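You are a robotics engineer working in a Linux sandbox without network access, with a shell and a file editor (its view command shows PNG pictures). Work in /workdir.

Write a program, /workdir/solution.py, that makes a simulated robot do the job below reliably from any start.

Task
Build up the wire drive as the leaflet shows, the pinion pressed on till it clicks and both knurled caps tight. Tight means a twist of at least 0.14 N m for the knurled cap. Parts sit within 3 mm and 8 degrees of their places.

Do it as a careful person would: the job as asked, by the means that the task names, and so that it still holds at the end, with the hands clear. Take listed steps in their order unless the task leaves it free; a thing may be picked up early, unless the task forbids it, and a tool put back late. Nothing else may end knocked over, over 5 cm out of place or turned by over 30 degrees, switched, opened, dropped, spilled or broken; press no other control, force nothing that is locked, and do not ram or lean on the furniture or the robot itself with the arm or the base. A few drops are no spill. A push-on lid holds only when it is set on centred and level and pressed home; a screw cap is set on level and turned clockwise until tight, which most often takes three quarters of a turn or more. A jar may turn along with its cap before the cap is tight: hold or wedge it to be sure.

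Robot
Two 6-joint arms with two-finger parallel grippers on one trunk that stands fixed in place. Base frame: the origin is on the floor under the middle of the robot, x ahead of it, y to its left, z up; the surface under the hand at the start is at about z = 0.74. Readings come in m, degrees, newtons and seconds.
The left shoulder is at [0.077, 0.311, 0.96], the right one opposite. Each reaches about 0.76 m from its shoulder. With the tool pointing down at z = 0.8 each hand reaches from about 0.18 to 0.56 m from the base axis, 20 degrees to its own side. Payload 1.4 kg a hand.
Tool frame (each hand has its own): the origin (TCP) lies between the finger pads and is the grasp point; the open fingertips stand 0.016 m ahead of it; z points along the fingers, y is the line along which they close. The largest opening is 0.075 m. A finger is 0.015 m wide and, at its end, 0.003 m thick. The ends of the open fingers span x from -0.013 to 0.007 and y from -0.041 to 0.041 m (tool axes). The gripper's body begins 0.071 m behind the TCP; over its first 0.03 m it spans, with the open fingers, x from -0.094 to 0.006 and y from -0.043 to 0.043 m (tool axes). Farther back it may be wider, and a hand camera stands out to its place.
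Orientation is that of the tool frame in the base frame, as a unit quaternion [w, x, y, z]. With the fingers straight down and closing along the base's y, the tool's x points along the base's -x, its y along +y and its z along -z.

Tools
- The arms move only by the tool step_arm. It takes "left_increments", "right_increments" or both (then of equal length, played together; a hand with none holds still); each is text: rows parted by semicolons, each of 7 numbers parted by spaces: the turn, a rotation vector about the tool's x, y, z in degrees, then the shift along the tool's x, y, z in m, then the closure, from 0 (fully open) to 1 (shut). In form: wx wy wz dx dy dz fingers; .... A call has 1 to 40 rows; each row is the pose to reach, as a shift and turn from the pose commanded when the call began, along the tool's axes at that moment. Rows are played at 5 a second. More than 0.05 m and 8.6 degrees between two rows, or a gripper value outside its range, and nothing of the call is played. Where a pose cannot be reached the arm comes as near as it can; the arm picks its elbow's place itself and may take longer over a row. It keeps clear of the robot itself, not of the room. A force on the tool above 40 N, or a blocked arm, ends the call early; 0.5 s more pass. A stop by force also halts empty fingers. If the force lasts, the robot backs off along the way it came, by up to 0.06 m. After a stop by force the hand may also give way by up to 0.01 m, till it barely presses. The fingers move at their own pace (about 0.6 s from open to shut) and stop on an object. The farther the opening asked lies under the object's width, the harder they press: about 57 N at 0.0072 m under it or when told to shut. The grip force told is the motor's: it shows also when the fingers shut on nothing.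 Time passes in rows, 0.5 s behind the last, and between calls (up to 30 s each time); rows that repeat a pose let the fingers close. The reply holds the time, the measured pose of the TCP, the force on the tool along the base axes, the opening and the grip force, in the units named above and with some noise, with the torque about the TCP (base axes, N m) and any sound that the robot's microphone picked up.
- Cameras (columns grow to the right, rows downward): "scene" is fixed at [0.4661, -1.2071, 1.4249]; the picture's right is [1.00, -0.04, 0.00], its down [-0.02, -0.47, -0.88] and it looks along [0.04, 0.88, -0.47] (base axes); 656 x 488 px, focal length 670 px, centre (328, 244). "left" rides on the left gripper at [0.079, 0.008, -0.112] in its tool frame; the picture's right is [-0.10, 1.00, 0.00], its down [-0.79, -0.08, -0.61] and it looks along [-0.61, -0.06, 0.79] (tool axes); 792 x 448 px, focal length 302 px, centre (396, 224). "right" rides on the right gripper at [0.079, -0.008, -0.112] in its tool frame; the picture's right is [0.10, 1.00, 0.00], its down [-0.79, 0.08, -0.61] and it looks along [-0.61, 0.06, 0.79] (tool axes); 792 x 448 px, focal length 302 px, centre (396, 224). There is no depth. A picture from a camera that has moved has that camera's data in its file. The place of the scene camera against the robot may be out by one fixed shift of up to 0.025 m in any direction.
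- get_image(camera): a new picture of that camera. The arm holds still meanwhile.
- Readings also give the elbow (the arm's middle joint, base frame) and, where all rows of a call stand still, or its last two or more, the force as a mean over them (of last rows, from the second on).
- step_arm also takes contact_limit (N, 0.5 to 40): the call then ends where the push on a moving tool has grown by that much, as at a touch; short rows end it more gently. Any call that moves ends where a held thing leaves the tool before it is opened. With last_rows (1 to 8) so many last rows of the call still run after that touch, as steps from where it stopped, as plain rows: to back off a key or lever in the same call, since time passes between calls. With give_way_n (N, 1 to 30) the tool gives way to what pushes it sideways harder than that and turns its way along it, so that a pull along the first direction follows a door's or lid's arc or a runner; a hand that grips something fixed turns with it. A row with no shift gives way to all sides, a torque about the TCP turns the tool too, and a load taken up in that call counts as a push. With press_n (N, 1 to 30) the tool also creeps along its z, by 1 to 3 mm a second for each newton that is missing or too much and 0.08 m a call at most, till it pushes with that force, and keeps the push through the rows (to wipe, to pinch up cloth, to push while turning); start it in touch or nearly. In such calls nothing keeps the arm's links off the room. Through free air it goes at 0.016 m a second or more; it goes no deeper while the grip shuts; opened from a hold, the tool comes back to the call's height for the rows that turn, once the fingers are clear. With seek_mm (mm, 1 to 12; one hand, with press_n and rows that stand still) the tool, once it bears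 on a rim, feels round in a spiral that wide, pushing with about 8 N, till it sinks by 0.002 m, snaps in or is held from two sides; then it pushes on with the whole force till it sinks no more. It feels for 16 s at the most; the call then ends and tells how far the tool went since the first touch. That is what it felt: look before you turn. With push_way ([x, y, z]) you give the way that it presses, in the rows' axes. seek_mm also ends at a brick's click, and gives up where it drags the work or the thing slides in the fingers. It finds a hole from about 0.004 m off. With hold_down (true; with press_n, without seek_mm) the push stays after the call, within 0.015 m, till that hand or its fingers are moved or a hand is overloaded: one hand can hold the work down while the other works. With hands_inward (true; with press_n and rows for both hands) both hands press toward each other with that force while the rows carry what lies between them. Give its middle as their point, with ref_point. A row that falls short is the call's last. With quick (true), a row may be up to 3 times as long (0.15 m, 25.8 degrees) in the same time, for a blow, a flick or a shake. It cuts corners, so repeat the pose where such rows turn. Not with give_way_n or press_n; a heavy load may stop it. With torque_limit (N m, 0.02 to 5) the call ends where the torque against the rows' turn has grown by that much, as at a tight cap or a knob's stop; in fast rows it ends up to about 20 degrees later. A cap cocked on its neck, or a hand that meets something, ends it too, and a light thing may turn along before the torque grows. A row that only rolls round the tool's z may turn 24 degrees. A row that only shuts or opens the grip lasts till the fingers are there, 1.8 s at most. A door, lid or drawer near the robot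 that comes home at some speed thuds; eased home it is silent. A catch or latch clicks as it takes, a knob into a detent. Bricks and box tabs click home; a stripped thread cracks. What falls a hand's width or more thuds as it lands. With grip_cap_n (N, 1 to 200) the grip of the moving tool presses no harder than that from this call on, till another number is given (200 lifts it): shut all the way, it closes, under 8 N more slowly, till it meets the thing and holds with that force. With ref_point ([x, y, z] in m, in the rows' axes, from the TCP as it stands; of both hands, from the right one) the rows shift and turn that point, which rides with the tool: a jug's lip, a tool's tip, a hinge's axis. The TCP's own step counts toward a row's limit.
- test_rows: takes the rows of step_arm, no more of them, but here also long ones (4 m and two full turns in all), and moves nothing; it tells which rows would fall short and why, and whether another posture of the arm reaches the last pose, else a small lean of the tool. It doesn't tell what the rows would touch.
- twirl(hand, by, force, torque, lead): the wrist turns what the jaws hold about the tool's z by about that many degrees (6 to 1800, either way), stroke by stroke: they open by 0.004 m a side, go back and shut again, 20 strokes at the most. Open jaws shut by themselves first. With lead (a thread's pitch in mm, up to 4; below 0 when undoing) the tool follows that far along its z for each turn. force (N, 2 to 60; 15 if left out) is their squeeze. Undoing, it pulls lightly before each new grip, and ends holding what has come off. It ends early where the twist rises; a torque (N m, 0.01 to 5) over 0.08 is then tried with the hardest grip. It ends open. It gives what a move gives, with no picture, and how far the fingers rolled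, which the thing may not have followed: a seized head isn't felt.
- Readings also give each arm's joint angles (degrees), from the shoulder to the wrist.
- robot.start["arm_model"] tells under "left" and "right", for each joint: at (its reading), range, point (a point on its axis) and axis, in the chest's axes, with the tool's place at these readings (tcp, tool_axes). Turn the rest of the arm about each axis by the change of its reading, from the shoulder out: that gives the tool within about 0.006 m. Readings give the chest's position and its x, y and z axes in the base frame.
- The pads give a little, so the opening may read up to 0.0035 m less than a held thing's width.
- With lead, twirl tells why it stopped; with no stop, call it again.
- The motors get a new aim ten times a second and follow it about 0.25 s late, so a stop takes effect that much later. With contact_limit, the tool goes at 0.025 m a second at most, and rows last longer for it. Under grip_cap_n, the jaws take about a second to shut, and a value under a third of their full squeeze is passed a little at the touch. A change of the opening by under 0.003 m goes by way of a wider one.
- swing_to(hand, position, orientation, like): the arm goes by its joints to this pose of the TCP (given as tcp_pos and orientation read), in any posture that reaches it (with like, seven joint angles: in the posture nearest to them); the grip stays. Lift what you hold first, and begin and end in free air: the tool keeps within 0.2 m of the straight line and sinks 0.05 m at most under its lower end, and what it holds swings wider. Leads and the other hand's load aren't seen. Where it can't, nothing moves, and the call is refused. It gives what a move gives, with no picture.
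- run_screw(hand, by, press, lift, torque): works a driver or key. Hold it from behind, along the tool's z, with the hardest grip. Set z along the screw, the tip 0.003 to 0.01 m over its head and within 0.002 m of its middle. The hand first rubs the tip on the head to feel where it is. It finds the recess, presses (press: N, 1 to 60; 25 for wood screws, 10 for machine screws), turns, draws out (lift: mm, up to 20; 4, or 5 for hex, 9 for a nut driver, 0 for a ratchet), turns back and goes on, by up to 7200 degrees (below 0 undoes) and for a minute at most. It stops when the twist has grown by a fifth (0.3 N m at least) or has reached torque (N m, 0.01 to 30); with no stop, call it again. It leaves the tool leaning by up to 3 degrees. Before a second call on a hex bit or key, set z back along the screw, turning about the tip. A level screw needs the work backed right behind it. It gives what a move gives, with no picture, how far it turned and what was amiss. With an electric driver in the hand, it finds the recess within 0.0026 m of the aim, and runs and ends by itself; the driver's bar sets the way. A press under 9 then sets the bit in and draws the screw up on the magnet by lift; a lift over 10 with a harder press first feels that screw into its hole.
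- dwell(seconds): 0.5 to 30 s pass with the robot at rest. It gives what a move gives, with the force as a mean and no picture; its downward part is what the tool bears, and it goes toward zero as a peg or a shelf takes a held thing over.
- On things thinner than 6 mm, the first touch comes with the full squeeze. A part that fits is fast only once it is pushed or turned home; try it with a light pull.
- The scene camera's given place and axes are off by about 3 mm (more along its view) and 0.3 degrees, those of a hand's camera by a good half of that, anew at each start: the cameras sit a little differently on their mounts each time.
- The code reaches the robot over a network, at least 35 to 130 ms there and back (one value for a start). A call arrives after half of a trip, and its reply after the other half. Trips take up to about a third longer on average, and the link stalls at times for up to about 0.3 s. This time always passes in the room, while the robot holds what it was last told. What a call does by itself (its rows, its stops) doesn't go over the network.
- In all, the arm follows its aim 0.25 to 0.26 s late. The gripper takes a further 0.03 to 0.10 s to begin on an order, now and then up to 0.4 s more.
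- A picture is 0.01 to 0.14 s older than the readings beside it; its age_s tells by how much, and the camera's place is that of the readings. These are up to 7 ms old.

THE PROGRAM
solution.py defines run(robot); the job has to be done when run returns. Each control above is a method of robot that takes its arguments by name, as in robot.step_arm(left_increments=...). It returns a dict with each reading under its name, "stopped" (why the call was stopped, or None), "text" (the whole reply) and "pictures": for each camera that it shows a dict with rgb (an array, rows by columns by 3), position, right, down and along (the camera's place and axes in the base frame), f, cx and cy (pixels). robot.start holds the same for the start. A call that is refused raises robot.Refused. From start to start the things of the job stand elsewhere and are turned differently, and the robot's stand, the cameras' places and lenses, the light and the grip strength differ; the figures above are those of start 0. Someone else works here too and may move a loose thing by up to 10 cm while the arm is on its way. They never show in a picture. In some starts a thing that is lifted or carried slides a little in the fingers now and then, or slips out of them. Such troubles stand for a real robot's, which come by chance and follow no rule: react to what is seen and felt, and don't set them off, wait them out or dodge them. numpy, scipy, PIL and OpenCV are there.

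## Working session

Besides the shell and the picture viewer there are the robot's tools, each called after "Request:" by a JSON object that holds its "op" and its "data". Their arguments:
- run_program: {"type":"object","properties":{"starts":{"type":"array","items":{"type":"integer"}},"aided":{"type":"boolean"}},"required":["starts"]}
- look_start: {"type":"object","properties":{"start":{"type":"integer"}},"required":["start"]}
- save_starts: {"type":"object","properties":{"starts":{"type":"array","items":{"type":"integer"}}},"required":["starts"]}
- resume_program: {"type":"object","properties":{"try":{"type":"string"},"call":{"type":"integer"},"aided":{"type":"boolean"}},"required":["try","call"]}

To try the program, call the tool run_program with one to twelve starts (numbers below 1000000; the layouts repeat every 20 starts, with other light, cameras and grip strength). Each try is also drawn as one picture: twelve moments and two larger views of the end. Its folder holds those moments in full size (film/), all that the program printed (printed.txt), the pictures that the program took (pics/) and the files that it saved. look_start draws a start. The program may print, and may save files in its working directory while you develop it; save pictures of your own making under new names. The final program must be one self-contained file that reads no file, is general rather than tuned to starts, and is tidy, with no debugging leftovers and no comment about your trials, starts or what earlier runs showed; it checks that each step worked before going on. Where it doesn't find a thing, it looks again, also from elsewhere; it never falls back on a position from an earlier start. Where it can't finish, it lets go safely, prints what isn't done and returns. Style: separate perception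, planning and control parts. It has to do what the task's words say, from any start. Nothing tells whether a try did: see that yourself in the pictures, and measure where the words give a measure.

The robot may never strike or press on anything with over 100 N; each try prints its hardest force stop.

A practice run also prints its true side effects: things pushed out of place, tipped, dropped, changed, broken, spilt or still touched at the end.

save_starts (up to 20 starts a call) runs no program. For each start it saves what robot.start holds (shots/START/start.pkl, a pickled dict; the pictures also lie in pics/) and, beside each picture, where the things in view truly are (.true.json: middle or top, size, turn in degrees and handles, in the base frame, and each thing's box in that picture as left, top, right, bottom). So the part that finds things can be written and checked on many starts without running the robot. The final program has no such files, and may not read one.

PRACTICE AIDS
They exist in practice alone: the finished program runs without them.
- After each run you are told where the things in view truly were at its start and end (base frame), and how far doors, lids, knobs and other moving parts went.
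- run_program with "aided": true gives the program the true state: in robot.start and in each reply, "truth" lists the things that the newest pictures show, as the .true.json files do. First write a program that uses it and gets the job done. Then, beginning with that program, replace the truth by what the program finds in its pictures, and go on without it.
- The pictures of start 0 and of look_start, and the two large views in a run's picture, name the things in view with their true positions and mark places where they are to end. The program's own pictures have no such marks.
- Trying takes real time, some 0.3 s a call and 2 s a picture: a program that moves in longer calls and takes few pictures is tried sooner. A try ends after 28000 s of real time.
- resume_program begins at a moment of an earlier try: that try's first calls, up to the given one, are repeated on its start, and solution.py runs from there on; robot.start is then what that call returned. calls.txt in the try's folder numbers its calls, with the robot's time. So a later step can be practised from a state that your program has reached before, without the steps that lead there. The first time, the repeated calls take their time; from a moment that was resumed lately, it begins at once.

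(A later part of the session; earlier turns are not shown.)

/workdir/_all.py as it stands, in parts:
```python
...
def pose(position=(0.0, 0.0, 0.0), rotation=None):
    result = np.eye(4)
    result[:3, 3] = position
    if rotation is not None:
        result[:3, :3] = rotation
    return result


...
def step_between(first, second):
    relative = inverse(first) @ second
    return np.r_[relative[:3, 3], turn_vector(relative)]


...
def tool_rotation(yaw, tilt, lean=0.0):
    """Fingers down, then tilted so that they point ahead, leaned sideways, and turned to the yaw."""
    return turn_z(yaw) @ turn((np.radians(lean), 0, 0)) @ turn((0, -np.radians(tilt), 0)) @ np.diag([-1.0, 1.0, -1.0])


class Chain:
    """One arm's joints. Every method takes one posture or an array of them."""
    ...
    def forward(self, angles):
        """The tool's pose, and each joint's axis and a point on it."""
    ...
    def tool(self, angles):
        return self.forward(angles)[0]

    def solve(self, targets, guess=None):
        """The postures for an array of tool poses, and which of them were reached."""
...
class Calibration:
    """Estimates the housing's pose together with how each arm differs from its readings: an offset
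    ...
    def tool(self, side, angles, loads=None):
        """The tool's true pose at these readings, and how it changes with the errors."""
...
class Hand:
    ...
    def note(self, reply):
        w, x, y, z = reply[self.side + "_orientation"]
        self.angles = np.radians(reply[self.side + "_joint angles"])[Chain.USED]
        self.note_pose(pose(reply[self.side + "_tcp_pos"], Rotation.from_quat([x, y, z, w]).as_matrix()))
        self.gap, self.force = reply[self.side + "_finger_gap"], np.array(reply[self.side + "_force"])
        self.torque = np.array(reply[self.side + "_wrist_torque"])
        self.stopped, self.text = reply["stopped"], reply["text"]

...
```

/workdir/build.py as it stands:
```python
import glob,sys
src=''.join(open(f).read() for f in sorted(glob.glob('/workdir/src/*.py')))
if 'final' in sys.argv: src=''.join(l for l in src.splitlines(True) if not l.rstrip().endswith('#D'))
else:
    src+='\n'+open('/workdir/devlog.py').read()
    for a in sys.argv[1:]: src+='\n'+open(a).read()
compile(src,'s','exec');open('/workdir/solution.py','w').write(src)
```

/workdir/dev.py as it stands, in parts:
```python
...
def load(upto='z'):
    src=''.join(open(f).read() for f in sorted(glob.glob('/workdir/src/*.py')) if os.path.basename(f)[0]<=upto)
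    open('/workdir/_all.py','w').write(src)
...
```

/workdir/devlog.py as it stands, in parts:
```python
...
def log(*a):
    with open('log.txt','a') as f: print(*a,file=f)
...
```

```bash
cd /workdir; for s in 11 9; do echo == $s; grep -E 'STEP|TROUB|aligned|SOUGHT|PRESSED|LEFT|seek|press_n|heard' runs/012_start$s/log.txt | sed -E "s/\{'press_n': ([0-9]+).*\} /P\1 /; s/ gap [0-9.]+//" | cut -c1-330; done
```

```text
== 11
STEP pinion left 25 -30 -40
  aligned [-0.7  2.3 17.1] TRUE [ 3.  -2.  14.5] yaw 0 tilt 1
    l rows 2 P10 miss [-3.3 -1.4 -2.3] F [ 1.1 -0.2  9.9] T [0.1 0.  0. ]  time_s: 148.2 ## the left tool went since the first touch: [-0.0004, -0.0001, -0.0004]
  SOUGHT [ 1.4  1.2 16.9] TRUE [ 4.  -3.  14.5] yaw 0 tilt 2
  aligned [-3.6  4.5 16.6] TRUE [-1.   0.  13.5] yaw 0 tilt 3
    l rows 2 P10 miss [  0.8  -0.9 -12.8] F [-2.9  1.5  1.5] T [ 0.  -0.2 -0. ] stopped in row 2 (left hand): it sank and bears again, or is held from two sides; the commanded pose is now the measured one time_s: 159.7 ## the left tool went since the first touch: [-0.0004, 0.0, -0.0008] ## heard: snap
  SOUGHT [-3.3  4.1  3.2] TRUE [-0.   0.   0.5] yaw 0 tilt 0
    l rows 4  miss [-1.4  0.3 -4.3] F [ 0.1  0.5 -1. ] T [ 0.  0. -0.]  time_s: 164.9 ## heard: pop
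  aligned [-3.1 -1.2 21.3] TRUE [-0.  -5.  18.5] yaw 0 tilt 2
    l rows 2 P10 miss [-3.1 -3.  -6.6] F [-0.6  0.4  9.4] T [0.1 0.  0. ]  time_s: 187.0 ## the left tool went since the first touch: [-0.0003, 0.0, -0.0003]
  SOUGHT [-0.6 -2.9 17.2] TRUE [ 2.  -7.  14.5] yaw 0 tilt 3
    l rows 10 P15 miss [ 1.4 -2.2 -1.9] F [-1.5  1.4 12.3] T [0.1 0.  0. ]  time_s: 191.4
  PRESSED 15 [-0.6 -3.6 16. ] TRUE [ 4.  -8.  13.5] yaw 0 tilt 7
    l rows 10 P20 miss [ 7.  -6.9 -6.3] F [-0.3  0.7 15.7] T [ 0.1  0.  -0.1]  time_s: 197.7
  PRESSED 20 [ 13.3 -13.4  10. ] TRUE [ 11.  -14.    7.5] yaw 0 tilt 31
    l rows 10 P25 miss [-0.3 -1.  -3.3] F [-5.3  6.  23.4] T [ 0.  -0.1 -0.2]  time_s: 205.4
  PRESSED 25 [ 11.3 -13.9   5.7] TRUE [ 11.  -14.    5.5] yaw 0 tilt 38
    l rows 10 P30 miss [-2.3  0.8 -7.3] F [-7.2  8.  28.3] T [-0.  -0.1 -0.2]  time_s: 213.4
  PRESSED 30 [  8.2 -14.8  -7.5] TRUE [ 11.  -14.    5.5] yaw 0 tilt 38
  LEFT TRUE [  8.  -14.    6.5] yaw 0 tilt 40
STEP drive gear right 20 60 30
    r rows 15  miss [-6.8  9.  45. ] F [-3.8 -2.7 -0.7] T [ 0. -0. -0.] stopped in row 13 (right hand): the held thing left the tool; the commanded pose is now the measured one time_s: 244.0 ## heard: thud
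TROUBLE drive gear the arm was stopped on its way: stopped in row 13 (right hand): the held thing left the tool; the commanded pose is now the measured one
== 9
STEP pinion left 25 -20 -40
  aligned [-0.8 -1.3 20.7] TRUE [ 2.  -6.  14.5] yaw 0 tilt 1
    l rows 2 P10 miss [-1.4  1.9 -4.3] F [ 0.3 -0.2 11.2] T [ 0.1  0.1 -0. ]  time_s: 145.5 ## the left tool went since the first touch: [0.0002, 0.0005, -0.0006]
  SOUGHT [-1.6 -0.4 17.3] TRUE [ 3.  -6.  13.5] yaw 0 tilt 3
  aligned [-4.7  5.3 12.5] TRUE [-0.   0.   9.5] yaw 0 tilt 2
    l rows 2 P10 miss [ -0.8   0.8 -11.1] F [-0.3 -0.7  2.3] T [ 0.1 -0.1  0. ] stopped in row 2 (left hand): it sank and bears again, or is held from two sides; the commanded pose is now the measured one time_s: 155.8 ## the left tool went since the first touch: [-0.0003, -0.0004, -0.001] ## heard: snap
  SOUGHT [-4.7  5.   3.4] TRUE [-0.   0.   0.5] yaw 0 tilt 0
    l rows 4  miss [-1.5  0.5 -5.8] F [ 0.  -0.6 -2.1] T [-0. -0.  0.]  time_s: 160.7 ## heard: pop
  aligned [-1.   0.1 26.1] TRUE [ 4.  -5.  23.5] yaw 0 tilt 2
    l rows 2 P10 miss [  0.4   2.7 -15.1] F [-3.4  0.7 12. ] T [0.1 0.  0. ]  time_s: 182.4 ## the left tool went since the first touch: [-0.0002, 0.0013, -0.0019]
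  SOUGHT [ 2.1 -1.3 15. ] TRUE [ 6.  -6.  13.5] yaw 0 tilt 8
    l rows 10 P15 miss [ 6.2 -3.3 -8.2] F [ 1.2 -1.   8.5] T [-0.   0.1 -0. ]  time_s: 189.5
  PRESSED 15 [ 9.6 -6.1 11.7] TRUE [13.  -9.   7.5] yaw 0 tilt 32
    l rows 10 P20 miss [ 1.1 -0.6 -4.9] F [-2.3  1.9 17.7] T [-0. -0.  0.]  time_s: 194.0
  PRESSED 20 [11.6 -7.8  9. ] TRUE [ 15.  -10.    5.5] yaw 0 tilt 37
    l rows 10 P25 miss [ 4.3 -3.6 -4.7] F [-6.2  3.7 23.6] T [ 0.1  0.1 -0. ]  time_s: 198.2
  PRESSED 25 [ 24.  -17.   14.5] TRUE [ 20.  -14.    6.5] yaw 0 tilt 53
    l rows 10 P30 miss [-0.1  0.3 -8.9] F [-8.5  5.8 28.3] T [0.1 0.1 0. ]  time_s: 202.6
  PRESSED 30 [ 22.9 -15.4   1.2] TRUE [ 23.  -16.    6.5] yaw 0 tilt 52
  LEFT TRUE [19.  -6.  -0.5] yaw 0 tilt 0
STEP drive gear right 25 50 30
  aligned [ 0.9  0.7 37. ] TRUE [ 3.  2. 35.] yaw 0 tilt 0
    r rows 2 P10 miss [ 2.8 -3.5 -8.1] F [-4.1 -0.9  3.7] T [0.1 0.  0. ]  time_s: 261.1 ## the right tool went since the first touch: [0.001, 0.0001, 0.0002] ## stops so far: 1, the hardest at 40 N
  SOUGHT [ 2.1  3.  31.1] TRUE [ 5.  4. 29.] yaw 0 tilt 3
  aligned [-1.6 -1.9 33.9] TRUE [ 2.  0. 33.] yaw 0 tilt 1
    r rows 2 P10 miss [ -2.7   1.6 -33.6] F [-4.6 -4.6  8.8] T [0.1 0.1 0. ]  time_s: 286.0 ## the right tool went since the first touch: [-0.0001, 0.0005, 0.0003] ## stops so far: 1, the hardest at 40 N
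  SOUGHT [-2.7 -1.8  2.5] TRUE [0. 0. 1.] yaw 0 tilt 2
  aligned [-3.2  3.4 35.8] TRUE [ 0.  5. 34.] yaw 0 tilt 1
    r rows 2 P10 miss [ 0.1  1.4 -7.7] F [0.  0.7 9.7] T [-0.1  0.  -0.1]  time_s: 313.0 ## the right tool went since the first touch: [-0.0003, 0.0003, 0.0] ## stops so far: 1, the hardest at 40 N
  SOUGHT [-0.3  5.1 31.2] TRUE [ 2.  7. 30.] yaw 0 tilt 4
  aligned [-7.  -1.9 33.4] TRUE [-4.  0. 32.] yaw 0 tilt 0
    r rows 2 P10 miss [  3.4   0.2 -31.9] F [0.8 1.  4.6] T [-0.   0.1 -0. ] stopped in row 2 (right hand): it sank and bears again, or is held from two sides; the commanded pose is now the measured one time_s: 324.8 ## the right tool went since the first touch: [0.0054, 0.0008, -0.0291] ## stops so far: 1, the hardest at 40 N
  SOUGHT [-2.9 -1.9  2.1] TRUE [ 0.  0. -0.] yaw 0 tilt 0
  LEFT TRUE [ 0.  0. -0.] yaw 0 tilt 0
STEP drive gear left 35 -10 -40
  aligned [-1.6  3.6 28.9] TRUE [ 1.  1. 27.] yaw 0 tilt 1
    l rows 2 P10 miss [ 1.1  4.  -9.5] F [-3.6  0.9  7.4] T [ 0.2  0.  -0.1]  time_s: 374.8 ## the left tool went since the first touch: [0.0002, 0.0002, 0.0002] ## stops so far: 1, the hardest at 40 N
  SOUGHT [-1.1  2.5 22.9] TRUE [ 2.  0. 22.] yaw 0 tilt 2
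  aligned [ 1.  12.2 31.3] TRUE [ 4. 10. 30.] yaw 0 tilt 1
    l rows 2 P10 miss [ 4.8  1.3 -5.1] F [-3.7  1.1  7.7] T [-0.1  0.1 -0.1]  time_s: 401.0 ## the left tool went since the first touch: [0.0012, 0.0001, -0.0003] ## stops so far: 1, the hardest at 40 N
  SOUGHT [ 6.   8.4 30.2] TRUE [ 8.  6. 29.] yaw 0 tilt 2
  aligned [-0.6 10.  30.5] TRUE [ 2.  7. 29.] yaw 0 tilt 1
    l rows 2 P10 miss [ 2.1  3.3 -4.1] F [-2.7  1.8 12.4] T [-0.   0.1 -0.1]  time_s: 426.7 ## the left tool went since the first touch: [-0.0003, 0.0002, -0.0004] ## stops so far: 1, the hardest at 40 N
  SOUGHT [ 1.4  7.7 30. ] TRUE [ 4.  5. 29.] yaw 0 tilt 2
  aligned [-1.6 11.4 30.6] TRUE [ 2.  8. 29.] yaw 0 tilt 2
    l rows 2 P10 miss [ 4.8  3.8 -3.2] F [-2.6  1.9  8.8] T [-0.1  0.1 -0. ]  time_s: 452.3 ## the left tool went since the first touch: [0.0015, 0.0012, -0.0006] ## stops so far: 1, the hardest at 40 N
  SOUGHT [ 2.5  8.4 29.9] TRUE [ 5.  6. 29.] yaw 0 tilt 2
  aligned [-0.7 10.  30.6] TRUE [ 2.  7. 29.] yaw 0 tilt 1
    l rows 2 P10 miss [ 3.2  5.2 -3.8] F [-4.8  1.   8.6] T [-0.1  0.1 -0.1]  time_s: 479.4 ## the left tool went since the first touch: [0.0009, 0.0004, -0.0007] ## stops so far: 1, the hardest at 40 N
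  SOUGHT [ 1.2  8.  29.8] TRUE [ 4.  6. 29.] yaw 0 tilt 3
  LEFT TRUE [ 0. 64. -0.] yaw 0 tilt 0
STEP feed roll left 30 -10 -70
  aligned [-1.4  1.  21.1] TRUE [-1.  0. 21.] yaw 0 tilt 0
    l rows 2 P10 miss [  0.5   1.  -24. ] F [ 0.  -0.2  9.3] T [ 0.2  0.1 -0.1]  time_s: 525.2 ## the left tool went since the first touch: [0.0002, 0.0004, -0.0001] ## stops so far: 1, the hardest at 40 N
  SOUGHT [0.6 0.1 0.3] TRUE [ 1.  0. -0.] yaw 0 tilt 1
  aligned [ 3.5  3.6 24.9] TRUE [ 4.  3. 24.] yaw 0 tilt 1
    l rows 2 P10 miss [  1.   -1.1 -14. ] F [-0.3  1.9 10.4] T [ 0.   0.1 -0.1]  time_s: 550.5 ## the left tool went since the first touch: [0.0002, -0.0006, -0.0001] ## stops so far: 1, the hardest at 40 N
  SOUGHT [ 5.7  0.6 13. ] TRUE [ 6.  0. 13.] yaw 0 tilt 1
  aligned [-0.7  2.  26.9] TRUE [-1.  1. 26.] yaw 0 tilt 1
    l rows 2 P10 miss [  2.4   4.4 -30.3] F [-4.5  1.7  5.8] T [-0.1  0.   0. ]  time_s: 576.6 ## the left tool went since the first touch: [0.0002, 0.0002, -0.0007] ## stops so far: 1, the hardest at 40 N
  SOUGHT [0.4 0.4 0.5] TRUE [ 1. -1. -0.] yaw 0 tilt 0
  LEFT TRUE [ 1. -1. -0.] yaw 0 tilt 0
STEP feed roll left 35 -20 -50
TROUBLE feed roll the arm was stopped on its way: stopped in row 8 (left hand): the held thing left the tool; the commanded pose is now the measured one
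```

```bash
cd /workdir; cat > sk.py <<'E'
import sys,re
for r in sys.argv[1:]:
    print('==',r);o=''
    for l in open(f'runs/{r}/log.txt'):
        l=re.sub(r'\s+',' ',l).replace('[ ','[').replace('. ',' ').replace('.]',']')
        if 'STEP' in l or 'TROUB' in l: print(l)
        elif 'aligned' in l: o=l.replace('aligned','')
        elif 'SOUGHT' in l: print(o.replace('yaw 0 ',''),'->',l.replace('SOUGHT','').replace('yaw 0 ',''),s)
        elif 'seek_mm' in l: s=('sank ' if 'it sank' in l else '')+(l[l.index('heard'):] if 'heard' in l else '')
        elif 'LEFT' in l: print(l)
        elif 'heard' in l: print(l[l.index('heard'):])
E
python sk.py 012_start1 012_start3 | cut -c1-200; ls -la --time-style=full-iso runs/012_start3/k001.pkl runs/012_start3/log.txt
```

```text
== 012_start1
STEP pinion right 30 10 30 
  [0.7 1 18.7] TRUE [3 4 16.5] tilt 3  ->   [3.5 2.4 15.6] TRUE [5 5 13.5] tilt 1  
  [-11.6 3.2 17.7] TRUE [-9 6 15.5] tilt 7  ->   [-8.8 4.5 16.4] TRUE [-7 7 14.5] tilt 3  
  [-14.6 1.4 17.6] TRUE [-12 4 15.5] tilt 7  ->   [-12.3 1.7 16.5] TRUE [-10 5 14.5] tilt 3  
 LEFT TRUE [-23 -1 -0.5] yaw 0 tilt 0 
STEP drive gear left 25 0 -40 
  [-2 -2.8 34.2] TRUE [1 -5 32] tilt 0  ->   [-1.1 -2.9 31.1] TRUE [1 -5 29] tilt 3  
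  [-5.8 3.6 32.7] TRUE [-3 1 31] tilt 0  ->   [-2.3 1.5 2 ] TRUE [0 0 -0] tilt 1  
  [-5.2 4.6 34.9] TRUE [-2 2 33] tilt 1  ->   [-2.2 1.8 1.8] TRUE [0 0 -0] tilt 0  sank 
 LEFT TRUE [0 0 -0] yaw 0 tilt 0 
STEP drive gear left 35 -10 -40 
  [-4.7 2.1 30.2] TRUE [-2 0 28] tilt 0  ->   [-2.4 1.8 1.3] TRUE [0 0 -0] tilt 0  
  [-2.7 -3.2 35 ] TRUE [0 -5 34] tilt 0  ->   [1.7 -8.8 30.4] TRUE [4 -10 30] tilt 3  
  [-2.7 3.8 27.2] TRUE [0 1 26] tilt 1  ->   [-2.2 2 0.9] TRUE [0 0 -0] tilt 0  
 LEFT TRUE [0 0 -0] yaw 0 tilt 0 
STEP feed roll left 30 -10 -70 
  [0.5 -0.6 24.2] TRUE [0 -1 24] tilt 0  ->   [0.7 -0.1 0.4] TRUE [1 0 -0] tilt 1  
  [0.9 2.4 25.1] TRUE [1 2 25] tilt 1  ->   [0.7 -0 0.1] TRUE [1 0 -0] tilt 0  
  [0.4 3.8 26.5] TRUE [0 3 27] tilt 1  ->   [1.1 -0.2 -0.1] TRUE [1 0 -0] tilt 0  
 LEFT TRUE [-1 0 -0] yaw 0 tilt 0 
STEP feed roll left 35 -20 -50 
  [0.2 0.4 26.5] TRUE [0 1 27] tilt 0  ->   [0.7 -0.6 0.3] TRUE [1 0 -0] tilt 1  
  [4.6 2.1 28 ] TRUE [4 2 28] tilt 1  ->   [6 -0.6 13.7] TRUE [6 -1 13] tilt 2  
  [2.9 7.5 22.9] TRUE [3 7 23] tilt 1  ->   [6 1.6 14 ] TRUE [6 1 14] tilt 3  
  [-1.5 12 24.5] TRUE [-1 11 24] tilt 3  ->   [3.7 2.9 13.5] TRUE [4 2 13] tilt 1  sank 
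  [0.9 3.9 25.5] TRUE [2 3 25] tilt 1  ->   [5.1 -1.8 14 ] TRUE [5 -2 14] tilt 3  
 LEFT TRUE [3 -1 8] yaw 0 tilt 28 
STEP blue wire guide right 35 0 0 
  [-0.2 2.9 12.9] TRUE [-1.8 3 13 ] yaw 1 tilt 1  ->   [3.8 3.9 7.5] TRUE [2.2 3 7 ] yaw -1 tilt 5  
  [-14 -1.9 9 ] TRUE [-14.8 -2 9 ] yaw 1 tilt 2  ->   [-11 -0.6 7.4] TRUE [-12.8 -1 7 ] yaw 1 tilt 2  
  [-9.9 -3.9 8.8] TRUE [-10.8 -4 9 ] yaw 1 tilt 2  ->   [-7.9 -3.2 7.5] TRUE [-9.8 -3 7 ] tilt 2  
  [-7.5 -2.2 9.8] TRUE [-8.8 -2 10 ] yaw 1 tilt 1  ->   [-4.5 -1.6 7.5] TRUE [-5.8 -2 7 ] yaw 1 tilt 3  
  [-11 -3.5 9.3] TRUE [-11.8 -4 9 ] yaw 1 tilt 2  ->   [-8.5 -3.4 7.4] TRUE [-9.8 -4 7 ] yaw 1 tilt 1  
 LEFT TRUE [-25.8 -3 -3 ] yaw -11 tilt 90 
TROUBLE brass wire guide no grip suits the part 
STEP knurled cap left 25 -10 -30 
  [-1 2.2 11.1] TRUE [0 1 10.5] tilt 0  ->   [-0.8 0.7 5.5] TRUE [0 0 5.5] tilt 0  
  [-6.9 4.8 11.6] TRUE [-6 4 11.5] tilt 1  ->   [-6.6 4.3 6.7] TRUE [-6 4 6.5] tilt 4  
  [-2.8 2 11.6] TRUE [-2 1 11.5] tilt 0  ->   [-2.6 4 1.3] TRUE [0 0 5.5] tilt 0  
 LEFT TRUE [0 0 5.5] yaw 0 tilt 0 
STEP knurled cap left 35 10 -40 
  [-1.6 1.1 15.8] TRUE [-1 0 15.5] tilt 5  ->   [-9.3 3.2 6.7] TRUE [-9 3 6.5] tilt 6  sank 
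  [-4.4 -4 17.7] TRUE [-4 -5 17.5] tilt 1  ->   [-1.8 -5.9 7.6] TRUE [-1 -6 7.5] tilt 4  
  [-5.2 5.9 7.5] TRUE [-4 5 6.5] tilt 3  ->   [-4.1 4.3 5.7] TRUE [-4 5 5.5] tilt 11  
 LEFT TRUE [-5 6 3.5] yaw 0 tilt 28 
STEP inlet pressure arm right 30 42 42 
  [-1.3 0.4 35.6] TRUE [-1.8 -0.2 36.5] tilt 1  ->   [0.7 0.3 1.2] TRUE [0.7 -0.8 1.5] yaw -3 tilt 1  
  [-6.7 -2.6 34.5] TRUE [-5.8 -2.2 35.5] tilt 2  ->   [-0.1 -0.2 1.4] TRUE [0.2 -0.6 1.5] yaw -2 tilt 1  
  [-6.1 1.7 35.9] TRUE [-5.8 1.8 36.5] tilt 0  ->   [3.9 6.3 30.1] TRUE [2.7 5 31.5] yaw 1 tilt 6  
  [-7.5 -6.2 30.3] TRUE [-6.8 -6.2 30.5] tilt 2  ->   [0.2 -0.1 10.8] TRUE [-0.3 -0.4 10.5] yaw -1 tilt 3  sank 
  [0 2.2 41.3] TRUE [-0.8 1.8 41.5] tilt 1  ->   [0.7 0.9 -0.3] TRUE [0.2 -0.2 1.5] tilt 1  sank 
 LEFT TRUE [-0.3 -0.4 -0.5] yaw -1 tilt 0 
TROUBLE outlet pressure arm no grip suits the part 
STEP tensioner right 30 0 0 
  [-3 -1.7 21.1] TRUE [-4.5 -1 22 ] tilt 0  ->   [1.2 -0.1 -0.4] TRUE [0.5 -0.8 1 ] yaw 1 tilt 1  sank 
  [0.9 -2.2 26.3] TRUE [-0.5 -2 27 ] tilt 0  ->   [3.9 -2 19.5] TRUE [1.5 -2.2 22 ] yaw -1 tilt 3  
  [0.9 -1.4 25.9] TRUE [-0.5 -2 27 ] tilt 1  ->   [1.6 0 -0.6] TRUE [0.5 0 1 ] tilt 1  
 LEFT TRUE [0.5 0 -0 ] yaw 0 tilt 1 
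STEP tensioner right 8 50 50 
TROUBLE tensioner a pose is out of reach 
== 012_start3
STEP pinion right 25 50 30 
  [-0.6 0.9 17.9] TRUE [4 4 14.5] tilt 1  ->   [0.5 1.5 17.6] TRUE [5 5 14.5] tilt 3  
  [-2.6 -1.1 18.1] TRUE [2 3 14.5] tilt 2  ->   [-1.6 -0.6 17.7] TRUE [3 3 14.5] tilt 2  
  [-5.6 0.5 18 ] TRUE [-1 4 14.5] tilt 3  ->   [-4.8 1.3 17.7] TRUE [-0 5 14.5] tilt 3  
 LEFT TRUE [22 11 1.5] yaw 0 tilt 111 
STEP drive gear left 25 -20 -40 
  [1 -1.5 39.1] TRUE [4 -4 37] tilt 0  ->   [2.7 -2.4 31.1] TRUE [5 -5 29] tilt 2  
  [-2 2.3 32.9] TRUE [0 0 31] tilt 1  ->   [-1.7 0.5 29.5] TRUE [1 -2 28] tilt 2  
  [-5 -1.5 32.9] TRUE [-2 -4 31] tilt 0  ->   [-4.3 -2.4 31 ] TRUE [-2 -5 29] tilt 2  
  [-4.7 2.3 32.3] TRUE [-2 0 30] tilt 0  ->   [-3.4 1.3 28.3] TRUE [-1 -1 26] tilt 6  
  [-10.6 3 31.4] TRUE [-8 0 29] tilt 1  ->   [-9.8 2 30.9] TRUE [-7 0 29] tilt 2  
 LEFT TRUE [-68 6 -65] yaw 0 tilt 134 
STEP drive gear right 30 60 40 
  [-0.6 -2.6 37.8] TRUE [1 -1 37] tilt 1  ->   [-2.1 -1.9 1.8] TRUE [0 0 1] tilt 2  sank 
  [-0.6 -1.2 38.2] TRUE [2 1 37] tilt 1  ->   [-2.3 -1.9 1.7] TRUE [0 0 -0] tilt 1  
  [-1.9 0.9 36.8] TRUE [1 3 35] tilt 1  ->   [-2.1 -2.2 2.1] TRUE [0 0 1] tilt 2  
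 LEFT TRUE [0 0 -0] yaw 0 tilt 0 
STEP feed roll left 25 -10 -70 
  [-0.5 2.6 26.1] TRUE [-1 2 27] tilt 0  ->   [2.3 -1.7 -8.2] TRUE [2 -1 -8] tilt 3  
  [-0.2 3.9 29.9] TRUE [-1 4 30] tilt 1  ->   [-0.3 2.6 -8.9] TRUE [0 3 -9] tilt 1  
  [-1.2 5.6 30.3] TRUE [-1 5 31] tilt 1  ->   [0.2 2.4 -8.4] TRUE [0 2 -8] tilt 2  
 LEFT TRUE [0 2 -9] yaw 0 tilt 0 
STEP feed roll left 30 -10 -50 
  [0.6 1.3 26.5] TRUE [1 0 26] tilt 1  ->   [5.1 -2.7 13.7] TRUE [5 -3 13] tilt 2  
  [0.1 6.8 21.2] TRUE [0 6 21] tilt 1  ->   [5.7 1 13.9] TRUE [6 1 14] tilt 4  
  [-3 7.7 24.1] TRUE [-3 7 24] tilt 2  ->   [-0.6 0 4.7] TRUE [0 -1 4] tilt 1  sank 
  [0.2 3.3 25.8] TRUE [1 2 26] tilt 0  ->   [4.9 -2.4 13.8] TRUE [5 -3 14] tilt 2  
  [1.8 6.3 22.2] TRUE [2 5 22] tilt 1  ->   [5.5 0.4 13.6] TRUE [6 0 13] tilt 2  
 LEFT TRUE [3 -1 8] yaw 0 tilt 29 
STEP blue wire guide right 35 0 0 
  [-0.3 -0.7 15.9] TRUE [-0.8 -1 15 ] yaw -3 tilt 0  ->   [0.9 0.5 0.1] TRUE [0.2 0 -0 ] yaw -2 tilt 1  
  [-1.9 -1.5 12.6] TRUE [-2.8 -2 12 ] yaw -1 tilt 1  ->   [0.8 0.2 0.2] TRUE [0.2 0 -0 ] yaw -1 tilt 2  sank 
  [1.8 0.6 19.6] TRUE [0.2 0 19 ] yaw -1 tilt 1  ->   [1 0.6 0.2] TRUE [0.2 0 -0 ] yaw -1 tilt 1  
 LEFT TRUE [0.2 0 -0 ] yaw 0 tilt 0 
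STEP brass wire guide right 30 90 90 
  [11.6 5.6 19.1] TRUE [11.2 6 19 ] tilt 3  ->   [17 3.6 7.7] TRUE [17.2 4 7 ] tilt 4  sank 
  [8.9 3.3 16.5] TRUE [9.2 4 16 ] tilt 2  ->   [14.1 4.5 7.7] TRUE [14.2 5 7 ] yaw 1 tilt 2  
  [0 -3.9 11.5] TRUE [0.2 -3 11 ] yaw 1 tilt 1  ->   [0.5 -1.4 7.4] TRUE [0.2 -1 7 ] yaw 3 tilt 5  
  [-3.9 -14.3 9.4] TRUE [-2.8 -3 14 ] yaw 4 tilt 12  ->   [-0.6 -6.4 3.4] TRUE [-0.8 2 6 ] yaw 4 tilt 13  
 LEFT TRUE [1.2 -2 4 ] yaw 4 tilt 31 
STEP knurled cap left 25 0 -30 
  [-3.4 1.7 7.6] TRUE [0 0 7.5] tilt 1  ->   [-1.1 0.6 5.8] TRUE [0 0 5.5] tilt 0  
  [-2.4 -0.6 15.1] TRUE [-1 -1 14.5] tilt 3  ->   [-1 0.7 5.7] TRUE [0 0 5.5] tilt 0  
  [-1.3 0.8 5.9] TRUE [0 0 5.5] tilt 0  ->   [-0.7 0.4 5.6] TRUE [0 0 5.5] tilt 0  
 LEFT TRUE [0 0 5.5] yaw 0 tilt 0 
STEP knurled cap left 30 -10 -60 
  [-3.2 -0.2 10.8] TRUE [-2 -2 9.5] tilt 1  ->   [-0.9 -2.5 7 ] TRUE [-1 -3 7.5] tilt 5  
  [-2.9 6.8 9.5] TRUE [-2 5 9.5] tilt 0  ->   [-3.2 6.4 6.4] TRUE [-3 5 6.5] tilt 4  
  [-4.9 9.3 7.2] TRUE [-4 8 7.5] tilt 1  ->   [-4.2 8 6.4] TRUE [-4 7 6.5] tilt 3  
 LEFT TRUE [-29 17 -17.5] yaw 0 tilt 90 
STEP inlet pressure arm right 35 0 0 
  [-1.6 -1.3 33.4] TRUE [-2.3 -1.4 33.5] yaw -1 tilt 0  ->   [0.2 -0.2 -0.4] TRUE [-0.3 -0.4 0.5] yaw -1 tilt 1  
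  [-0.2 -1.4 36.6] TRUE [-0.3 -1.4 36.5] yaw -1 tilt 0  ->   [0 -0.2 -0.2] TRUE [0.7 -0.4 0.5] yaw -1 tilt 1  
  [-1.8 0.7 36.5] TRUE [-1.8 -0.2 36.5] tilt 0  ->   [-1.1 4.5 -2.2] TRUE [0.2 -0.6 0.5] yaw -2 tilt 1  
 LEFT TRUE [0.1 -1.2 -0.5] yaw 8 tilt 0 
STEP outlet pressure arm right 44 0 0 
  [-3.4 -1.7 31 ] TRUE [-3.8 -1.8 31.5] tilt 1  ->   [0.9 0.2 -0.6] TRUE [0.2 0.2 0.5] tilt 0  sank 
  [-4.3 -2.3 36.4] TRUE [-4.8 -2.8 36.5] tilt 0  ->   [3.9 0.1 0.1] TRUE [0.2 0.6 0.5] yaw 2 tilt 1  
  [-10.5 -2.3 31.1] TRUE [-11.8 -1.8 31.5] tilt 6  ->   [-14.4 -1.9 16.2] TRUE [-11.8 -1.4 19.5] yaw 2 tilt 11  sank 
  [-3.3 1.1 35.1] TRUE [-3.3 0.4 34.5] yaw 1 tilt 1  ->   [2.1 -0.5 -0.1] TRUE [-0.3 0.4 0.5] yaw 1 tilt 0  sank 
 LEFT TRUE [-0.8 0.6 -0.5] yaw 2 tilt 0 
STEP tensioner right 30 0 0 
heard: thud ## stops so far: 1, the hardest at 40 N 
TROUBLE tensioner the arm was stopped on its way: stopped in row 9 (right hand): the held thing left the tool; the commanded pose is now the measured one 
-rw-r--r-- 1 agent agent 1067160 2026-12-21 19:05:06.085330770 +0000 runs/012_start3/k001.pkl
-rw-r--r-- 1 agent agent   67667 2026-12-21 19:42:50.700441499 +0000 runs/012_start3/log.txt
```

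```bash
cd /workdir; ls runs/007_start0 runs/005_start0 | head -40 | tr '\n' ' '; cat runs/007_start0/solution.py | tail -45; cat runs/007_start0/printed.txt | head -20
```

```text
runs/005_start0: calls.txt film film.png left00.pkl left01.pkl left02.pkl left03.pkl left04.pkl left05.pkl left06.pkl left07.pkl left08.pkl left09.pkl left10.pkl left11.pkl left12.pkl left13.pkl left14.pkl left15.pkl left16.pkl left17.pkl left18.pkl left19.pkl left20.pkl left21.pkl pics printed.txt right00.pkl right01.pkl right02.pkl right03.pkl right04.pkl right05.pkl right06.pkl right07.pkl right08.pkl right09.pkl right10.pkl right11.pkl import sys
sys.path.insert(0,'/workdir')
from base import *
def run(robot):
    pickle.dump(robot.start,open('start.pkl','wb'))
    A=Arm(robot,'right');L=Arm(robot,'left')
    A.go([0.40,-0.2,0.98],tool(15,10))
    p=np.array([0.52,-0.05,0.89]);A.go(p,tool(25,22))
    def st(tag):
        pp,RR=A.read();log('##',tag,'cmd',np.round((A.p-p)*1e3,1),'read',np.round((pp-p)*1e3,1),A.last['right_force'],A.last['right_wrist_torque'])
    st('arrive')
    for i in range(4): A.last=robot.dwell(seconds=0.5);st('dwell')
    for ax in range(3):
        for d in (0.5,0.5,1,1,-0.5,-0.5,-1,-1,-1,-1,2):
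            A.go(A.p+np.eye(3)[ax]*d*1e-3);st(f'ax{ax} {d}')
    for i in range(5):
        A.go(A.p-[0,0,0.003]);st('down')
    for i in range(3): A.last=robot.dwell(seconds=0.5);st('dwell')
    A.go([0.42,-0.1,0.95],tool(25,10))
    n=0
    def shot():
        nonlocal n
        A.last=L.last=robot.dwell(seconds=1)
        pickle.dump(dict(r=A.last,pic=robot.get_image(camera='left')),open(f'fl{n}.pkl','wb'));n+=1
    L.go([0.35,0.25,1.0],tool(-40,20))
    L.go([0.40,0.07,0.93],tool(-70,45))
    for roll,g in((0,0),(0,1),(45,0.5),(90,0.5),(-45,0.5),(-90,0.5)):
        A.go([0.42,-0.06,0.90],tool(25,3,roll),g=g,hold=3);shot()
    L.go([0.35,0.25,1.0],tool(-40,20))
    A.go([0.42,-0.1,0.95],tool(25,10),g=0)
    for g in (0,0.3,0.6,0.8,1):
        A.go([0.40,-0.1,0.83],tool(25,5),g=g,hold=3)
        r=robot.dwell(seconds=1);pickle.dump(dict(r=r,pic=robot.get_image(camera='right')),open(f'own_right{g}.pkl','wb'))
        L.go([0.3,0.3,0.83],tool(0,5),g=g,hold=3)
        r=robot.dwell(seconds=1);pickle.dump(dict(r=r,pic=robot.get_image(camera='left')),open(f'own_left{g}.pkl','wb'))
        log('gap',g,r['left_finger_gap'],r['right_finger_gap'],r['left_grasp_force'])
```

```bash
cd /workdir; cat > exp_fric.py <<'E'
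def run(robot):
    cal=Calibration({s:Chain(robot.start,s) for s in ('left','right')})
    H={s:Hand(robot,s,cal) for s in ('left','right')}
    cmd={s:H[s].reading for s in H};qc={s:H[s].angles for s in H};data=[]
    def go(tag,Q,g=1,**o):
        a={}
        for s in Q:
            T=H[s].chain.tool(np.array(Q[s]))
            a[s+'_increments']=';'.join(' '.join('%.6f'%v for v in (*np.degrees(x[3:]),*x[:3],g)) for x in (step_between(cmd[s],t) for t in T))
            cmd[s]=T[-1];qc[s]=Q[s][-1]
        r=robot.step_arm(**a,**o)
        for s in H: H[s].note(r)
        data.append(dict(tag=tag,t=r['time_s'],text=r['text'],**{s:dict(qc=qc[s],rows=Q.get(s),q=H[s].angles,F=H[s].force,T=H[s].torque) for s in H}))
    def ik(s,p,yaw,tilt): return H[s].chain.solve([pose(p,tool_rotation(yaw,tilt))])[0][0]
    q0={'right':ik('right',(0.52,-0.06,0.90),30,25),'left':ik('left',(0.55,0.3,0.88),0,30)}
    go('up',{s:np.linspace(qc[s],ik(s,(0.4,0.3*H[s].sign,0.98),0,15),15)[1:] for s in H})
    go('go',{s:np.linspace(qc[s],q0[s],15)[1:] for s in H})
    for i in range(2): go('hold',{s:[qc[s]] for s in H})
    for j in range(6):
        for d in (0.6,0.03,0.06,0.1,0.2,-0.03,-0.03,-0.06,-0.1,-0.2,-0.6,0,0.3,-0.3):
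            go('j%d'%j,{s:[qc[s]+np.radians(d)*np.eye(6)[j]] for s in H})
    rng=np.random.default_rng(0)
    for i in range(60):
        sc=rng.choice([0.05,0.15,0.5]);n=rng.choice([1,1,3])
        go('rand',{s:np.linspace(qc[s],qc[s]+0.15*(q0[s]-qc[s])+np.radians(rng.normal(size=6)*sc),n+1)[1:] for s in H})
        if i%10==0: go('hold',{s:[qc[s]] for s in H})
    for i in range(12):
        off=rng.normal(size=3)*(0.0015,0.0015,0)
        for z in (12,8,4,0,-4):
            go('z%d'%z,{'right':[ik('right',off+(0.52,-0.06,0.90+z*1e-3),30,25)],'left':[ik('left',off+(0.55,0.3,0.88+z*1e-3),0,30)]})
    go('to',{'left':[ik('left',(0.55,0.3,z),0,30) for z in np.arange(0.87,0.775,-0.01)]})
    for z in np.arange(0.775,0.72,-0.002):
        go('press',{'left':[ik('left',(0.55,0.3,z),0,30)]})
        if H['left'].force[2]>24:break
    for z in np.arange(z+0.002,z+0.03,0.002):
        go('lift',{'left':[ik('left',(0.55,0.3,z),0,30)]})
    pickle.dump((data,cal.chains),open('fric.pkl','wb')) if 0 else pickle.dump((data,robot.start),open('fric.pkl','wb'))
E
python build.py exp_fric.py
```

```text
(no output)
```

Request:
{"op": "run_program", "data": {"starts": [1,14], "aided": true}}

```text
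start 1: the program ran to its end; ended at 206 s after 248 calls; force stops 0; side effects: none; picture: runs/013_start1/film.png
truly, at the start (base frame, m): brass wire guide middle [0.49, -0.235, 0.766], turned -90.0 degrees; blue wire guide middle [0.49, -0.295, 0.766], turned -90.0 degrees; drive gear middle [0.412, 0.193, 0.751], turned -112.0 degrees; feed roll middle [0.564, 0.145, 0.746], turned -94.0 degrees; inlet pressure arm middle [0.616, -0.212, 0.756], turned -116.0 degrees; tensioner middle [0.463, -0.384, 0.751], turned -157.0 degrees; drive gear middle [0.502, 0.266, 0.751], turned -124.0 degrees; feed roll middle [0.642, 0.189, 0.746], turned -92.0 degrees; outlet pressure arm middle [0.638, -0.321, 0.756], turned -77.0 degrees; tensioner middle [0.565, -0.33, 0.751], turned -176.0 degrees; motor pinion middle [0.458, 0.014, 0.75], turned -67.0 degrees; knurled cap middle [0.581, 0.22, 0.748], turned -75.0 degrees; knurled cap middle [0.661, 0.354, 0.748], turned -99.0 degrees
truly, at the end (base frame, m): brass wire guide middle [0.49, -0.235, 0.766], turned -90.0 degrees; blue wire guide middle [0.49, -0.295, 0.766], turned -90.0 degrees; drive gear middle [0.412, 0.193, 0.751], turned -112.0 degrees; feed roll middle [0.564, 0.145, 0.746], turned -94.0 degrees; inlet pressure arm middle [0.616, -0.212, 0.756], turned -116.0 degrees; tensioner middle [0.463, -0.384, 0.751], turned -157.0 degrees; drive gear middle [0.502, 0.266, 0.751], turned -124.0 degrees; feed roll middle [0.642, 0.189, 0.746], turned -92.0 degrees; outlet pressure arm middle [0.638, -0.321, 0.756], turned -77.0 degrees; motor pinion middle [0.458, 0.014, 0.75], turned -67.0 degrees; knurled cap middle [0.581, 0.22, 0.748], turned -75.0 degrees; knurled cap middle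 [0.661, 0.354, 0.748], turned -99.0 degrees; leaflet middle [0.849, -0.03, 0.873], turned -110.0 degrees

start 14: the program ran to its end; ended at 219 s after 245 calls; force stops 0; side effects: none; picture: runs/013_start14/film.png
truly, at the start (base frame, m): brass wire guide middle [0.49, -0.235, 0.766], turned -90.0 degrees; blue wire guide middle [0.49, -0.295, 0.766], turned -90.0 degrees; drive gear middle [0.401, 0.165, 0.751], turned -63.0 degrees; feed roll middle [0.44, 0.071, 0.746], turned -111.0 degrees; inlet pressure arm middle [0.568, -0.249, 0.756], turned -82.0 degrees; tensioner middle [0.397, -0.306, 0.751], turned 168.0 degrees; drive gear middle [0.509, 0.267, 0.751], turned -71.0 degrees; feed roll middle [0.557, 0.166, 0.746], turned -123.0 degrees; outlet pressure arm middle [0.603, -0.381, 0.756], turned -83.0 degrees; tensioner middle [0.515, -0.437, 0.751], turned 165.0 degrees; motor pinion middle [0.497, 0.147, 0.75], turned -77.0 degrees; knurled cap middle [0.69, 0.261, 0.748], turned -89.0 degrees; knurled cap middle [0.47, 0.366, 0.748], turned -71.0 degrees
truly, at the end (base frame, m): brass wire guide middle [0.49, -0.235, 0.766], turned -90.0 degrees; blue wire guide middle [0.49, -0.295, 0.766], turned -90.0 degrees; drive gear middle [0.401, 0.165, 0.751], turned -63.0 degrees; feed roll middle [0.44, 0.071, 0.746], turned -111.0 degrees; inlet pressure arm middle [0.568, -0.249, 0.756], turned -82.0 degrees; tensioner middle [0.397, -0.306, 0.751], turned 168.0 degrees; drive gear middle [0.509, 0.267, 0.751], turned -71.0 degrees; feed roll middle [0.557, 0.166, 0.746], turned -123.0 degrees; outlet pressure arm middle [0.603, -0.381, 0.756], turned -83.0 degrees; tensioner middle [0.515, -0.437, 0.751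], turned 165.0 degrees; motor pinion middle [0.497, 0.147, 0.75], turned -77.0 degrees; knurled cap middle [0.69, 0.261, 0.748], turned -89.0 degrees; knurled cap middle [0.47, 0.366, 0.748], turned -71.0 degrees; leaflet middle [0.85, -0.134, 0.873], turned -96.0 degrees
```

```bash
cd /workdir; cat > fr.py <<'E'
from dev import *
np.set_printoptions(precision=2,suppress=True,linewidth=220,floatmode='fixed')
def fl(run,s):
    data,start=pickle.load(open(f'runs/{run}/fric.pkl','rb'));ch=Chain(start,s)
    out=[]
    for d in data:
        e=d[s];T,ax,pt=ch.forward(e['q']);tau=np.cross(ax,T[:3,3]-pt)@e['F']+ax@e['T']
        out.append((d['tag'],np.degrees(e['qc']),np.degrees(e['q']),tau,e))
    return ch,out
if __name__=='__main__':
    ch,o=fl('013_start1','right');print(o[1][1])
    for a,b in zip(o[1:88],o[2:89]):
        if b[0][0]=='j':
            j=int(b[0][1]);print(b[0],'%.2f'%(b[1]-a[1])[j],'moved %.2f'%(b[2]-a[2])[j],'err',b[2]-b[1],'tau %.2f'%b[3][j])
E
python fr.py
```

```text
[27.41 44.56 61.88 48.58 88.90 -2.35]
j0 0.60 moved 0.52 err [-0.02  0.18 -0.29  0.30  0.00  0.17] tau 0.08
j0 0.03 moved 0.05 err [ 0.00  0.25 -0.48  0.48  0.14  0.22] tau 0.13
j0 0.06 moved 0.11 err [ 0.05  0.23 -0.44  0.42  0.15  0.18] tau 0.46
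j0 0.10 moved 0.12 err [ 0.07  0.22 -0.39  0.37  0.07  0.21] tau 0.08
j0 0.20 moved 0.15 err [ 0.02  0.19 -0.05  0.17  0.08  0.24] tau 0.04
j0 -0.03 moved -0.04 err [ 0.01  0.23 -0.28  0.36  0.07  0.21] tau 0.03
j0 -0.03 moved -0.05 err [-0.01  0.17 -0.06  0.20  0.05  0.16] tau -0.43
j0 -0.06 moved -0.03 err [0.03 0.11 0.06 0.15 0.04 0.14] tau -0.49
j0 -0.10 moved -0.06 err [ 0.07  0.20 -0.34  0.34  0.04  0.08] tau -0.02
j0 -0.20 moved -0.25 err [ 0.02  0.24 -0.36  0.34  0.09  0.05] tau -0.14
j0 -0.60 moved -0.49 err [ 0.14  0.30 -0.57  0.39 -0.01 -0.04] tau 0.10
j0 0.00 moved 0.03 err [ 0.17  0.33 -0.66  0.46  0.16  0.18] tau 0.39
j0 0.30 moved 0.20 err [0.07 0.12 0.12 0.02 0.15 0.04] tau 0.32
j0 -0.30 moved -0.24 err [ 0.13  0.09 -0.14  0.09  0.12 -0.08] tau 0.77
j1 0.60 moved 0.09 err [ 0.10 -0.42  0.62 -0.43  0.03 -0.09] tau -0.03
j1 0.03 moved 0.03 err [ 0.09 -0.42  0.57 -0.41  0.03 -0.10] tau 0.78
j1 0.06 moved -0.00 err [ 0.09 -0.48  0.58 -0.41  0.03 -0.10] tau 0.25
j1 0.10 moved 0.55 err [ 0.12 -0.04 -0.26  0.26  0.06 -0.16] tau 0.61
j1 0.20 moved 0.15 err [ 0.17 -0.09 -0.16  0.15  0.17 -0.14] tau -0.65
j1 -0.03 moved -0.18 err [ 0.15 -0.24  0.36 -0.11  0.02 -0.13] tau -0.31
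j1 -0.03 moved 0.16 err [ 0.14 -0.05  0.07  0.15  0.00 -0.11] tau -0.51
j1 -0.06 moved -0.05 err [ 0.17 -0.04  0.14  0.02  0.14 -0.13] tau -0.03
j1 -0.10 moved 0.01 err [ 0.13  0.07 -0.32  0.23  0.07 -0.15] tau 0.12
j1 -0.20 moved 0.02 err [ 0.03  0.29 -0.41  0.29  0.05 -0.14] tau -0.24
j1 -0.60 moved -0.63 err [ 0.10  0.26 -0.27  0.20  0.21 -0.02] tau 0.10
j1 0.00 moved 0.01 err [ 0.04  0.27 -0.22  0.23  0.04 -0.15] tau -0.09
j1 0.30 moved -0.11 err [ 0.13 -0.13  0.39 -0.11  0.16 -0.06] tau -0.39
j1 -0.30 moved -0.25 err [ 0.14 -0.08  0.72 -0.46  0.10 -0.06] tau 0.57
j2 0.60 moved -0.26 err [ 0.09  0.12 -0.14  0.19  0.07 -0.08] tau -0.68
j2 0.03 moved 0.58 err [ 0.11 -0.10  0.41 -0.17  0.08 -0.06] tau -0.77
j2 0.06 moved -0.20 err [ 0.11  0.07  0.16  0.12  0.15 -0.05] tau -0.88
j2 0.10 moved 0.20 err [ 0.12  0.06  0.26 -0.07  0.15 -0.04] tau -0.89
j2 0.20 moved -0.13 err [ 0.16  0.12 -0.07  0.11  0.12 -0.11] tau -0.37
j2 -0.03 moved 0.04 err [ 0.16  0.10  0.00  0.10  0.12 -0.11] tau -0.23
j2 -0.03 moved -0.04 err [ 0.16  0.12 -0.01  0.11  0.12 -0.11] tau -0.13
j2 -0.06 moved 0.00 err [ 0.16  0.12  0.05  0.11  0.12 -0.11] tau -0.53
j2 -0.10 moved -0.11 err [ 0.18 -0.05  0.04  0.02  0.11  0.00] tau -0.79
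j2 -0.20 moved -0.49 err [ 0.15  0.16 -0.25  0.30  0.07 -0.14] tau 0.15
j2 -0.60 moved -0.81 err [ 0.15  0.17 -0.46  0.49  0.10 -0.06] tau 0.84
j2 0.00 moved 0.33 err [ 0.06  0.07 -0.13  0.26  0.07 -0.13] tau -0.56
j2 0.30 moved 1.06 err [ 0.10 -0.13  0.63 -0.37  0.04 -0.09] tau -0.69
j2 -0.30 moved -0.88 err [ 0.07  0.02  0.05 -0.13  0.00 -0.14] tau 0.87
j3 0.60 moved 0.47 err [ 0.08 -0.05  0.16 -0.26  0.03 -0.08] tau 0.75
j3 0.03 moved -0.02 err [ 0.08 -0.10  0.10 -0.31  0.05 -0.12] tau 0.57
j3 0.06 moved 0.19 err [ 0.07 -0.07  0.36 -0.18  0.07 -0.10] tau -0.85
j3 0.10 moved -0.02 err [ 0.08 -0.11  0.44 -0.31  0.05 -0.20] tau 0.10
j3 0.20 moved 0.09 err [ 0.13 -0.12  0.73 -0.42  0.11 -0.14] tau -0.72
j3 -0.03 moved -0.02 err [ 0.14 -0.15  0.78 -0.40  0.11 -0.13] tau -0.66
j3 -0.03 moved 0.05 err [ 0.05 -0.07  0.64 -0.32  0.10 -0.10] tau -0.00
j3 -0.06 moved -0.23 err [ 0.06 -0.19  0.89 -0.49  0.13 -0.10] tau 0.21
j3 -0.10 moved 0.41 err [ 0.08 -0.03 -0.07  0.02  0.09 -0.10] tau -0.41
j3 -0.20 moved -0.10 err [ 0.12  0.17 -0.16  0.12  0.11 -0.06] tau -0.87
j3 -0.60 moved -0.44 err [ 0.09  0.08 -0.11  0.27  0.08 -0.11] tau 0.47
j3 0.00 moved 0.02 err [ 0.09  0.07 -0.13  0.29  0.08 -0.11] tau 0.49
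j3 0.30 moved 0.04 err [ 0.12  0.04  0.22  0.04  0.03 -0.04] tau -0.76
j3 -0.30 moved 0.14 err [ 0.13  0.14 -0.27  0.48  0.07 -0.06] tau 0.32
j4 0.60 moved 0.41 err [ 0.05  0.15 -0.21  0.05 -0.11 -0.13] tau 0.06
j4 0.03 moved 0.15 err [ 0.09  0.18 -0.34  0.16  0.01  0.00] tau -0.00
j4 0.06 moved -0.05 err [ 0.05  0.13 -0.13  0.10 -0.10 -0.04] tau 0.09
j4 0.10 moved 0.00 err [ 0.05  0.04 -0.03  0.10 -0.19 -0.03] tau 0.04
j4 0.20 moved 0.13 err [ 0.10 -0.03  0.10 -0.05 -0.27 -0.13] tau 0.14
j4 -0.03 moved 0.00 err [ 0.10 -0.03  0.10 -0.05 -0.24 -0.13] tau -0.00
j4 -0.03 moved 0.00 err [ 0.10 -0.03  0.10 -0.05 -0.21 -0.13] tau 0.01
j4 -0.06 moved 0.01 err [ 0.16  0.03  0.04 -0.04 -0.14 -0.18] tau -0.04
j4 -0.10 moved 0.00 err [ 0.12 -0.00  0.06 -0.03 -0.04 -0.11] tau -0.06
j4 -0.20 moved 0.01 err [ 0.14 -0.00  0.06 -0.03  0.17 -0.09] tau -0.08
j4 -0.60 moved -0.37 err [ 0.05 -0.09  0.18 -0.14  0.41 -0.10] tau 0.06
j4 0.00 moved -0.30 err [-0.02  0.12 -0.11  0.12  0.11 -0.10] tau -0.20
j4 0.30 moved 0.16 err [ 0.03 -0.01  0.15 -0.10 -0.03 -0.08] tau -0.03
j4 -0.30 moved 0.02 err [ 0.15  0.04 -0.02  0.03  0.29 -0.09] tau -0.01
j5 0.60 moved 0.32 err [ 0.08  0.06 -0.05  0.07  0.09 -0.37] tau -0.07
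j5 0.03 moved 0.00 err [ 0.08  0.06 -0.05  0.07  0.09 -0.40] tau -0.03
j5 0.06 moved -0.02 err [ 0.06 -0.06  0.24 -0.09  0.08 -0.48] tau -0.01
j5 0.10 moved 0.03 err [ 0.08  0.16 -0.05  0.25  0.16 -0.55] tau -0.03
j5 0.20 moved 0.30 err [ 0.03  0.10 -0.25  0.24  0.15 -0.45] tau -0.01
j5 -0.03 moved -0.00 err [ 0.04 -0.00 -0.04  0.02  0.18 -0.42] tau -0.05
j5 -0.03 moved 0.00 err [ 0.04 -0.00 -0.04  0.02  0.18 -0.39] tau -0.02
j5 -0.06 moved -0.07 err [-0.04  0.03 -0.09  0.03  0.14 -0.40] tau -0.02
j5 -0.10 moved 0.00 err [-0.04  0.03 -0.09  0.03  0.14 -0.30] tau 0.02
j5 -0.20 moved 0.02 err [ 0.09  0.06  0.24  0.01  0.10 -0.08] tau -0.01
j5 -0.60 moved -0.31 err [ 0.02 -0.01  0.49 -0.24  0.16  0.21] tau 0.00
j5 0.00 moved 0.01 err [ 0.07 -0.11  0.69 -0.42  0.31  0.22] tau 0.00
j5 0.30 moved -0.03 err [ 0.04  0.03 -0.11  0.08  0.21 -0.11] tau -0.02
j5 -0.30 moved -0.19 err [ 0.05 -0.12  0.55 -0.20  0.12 -0.00] tau 0.07
```

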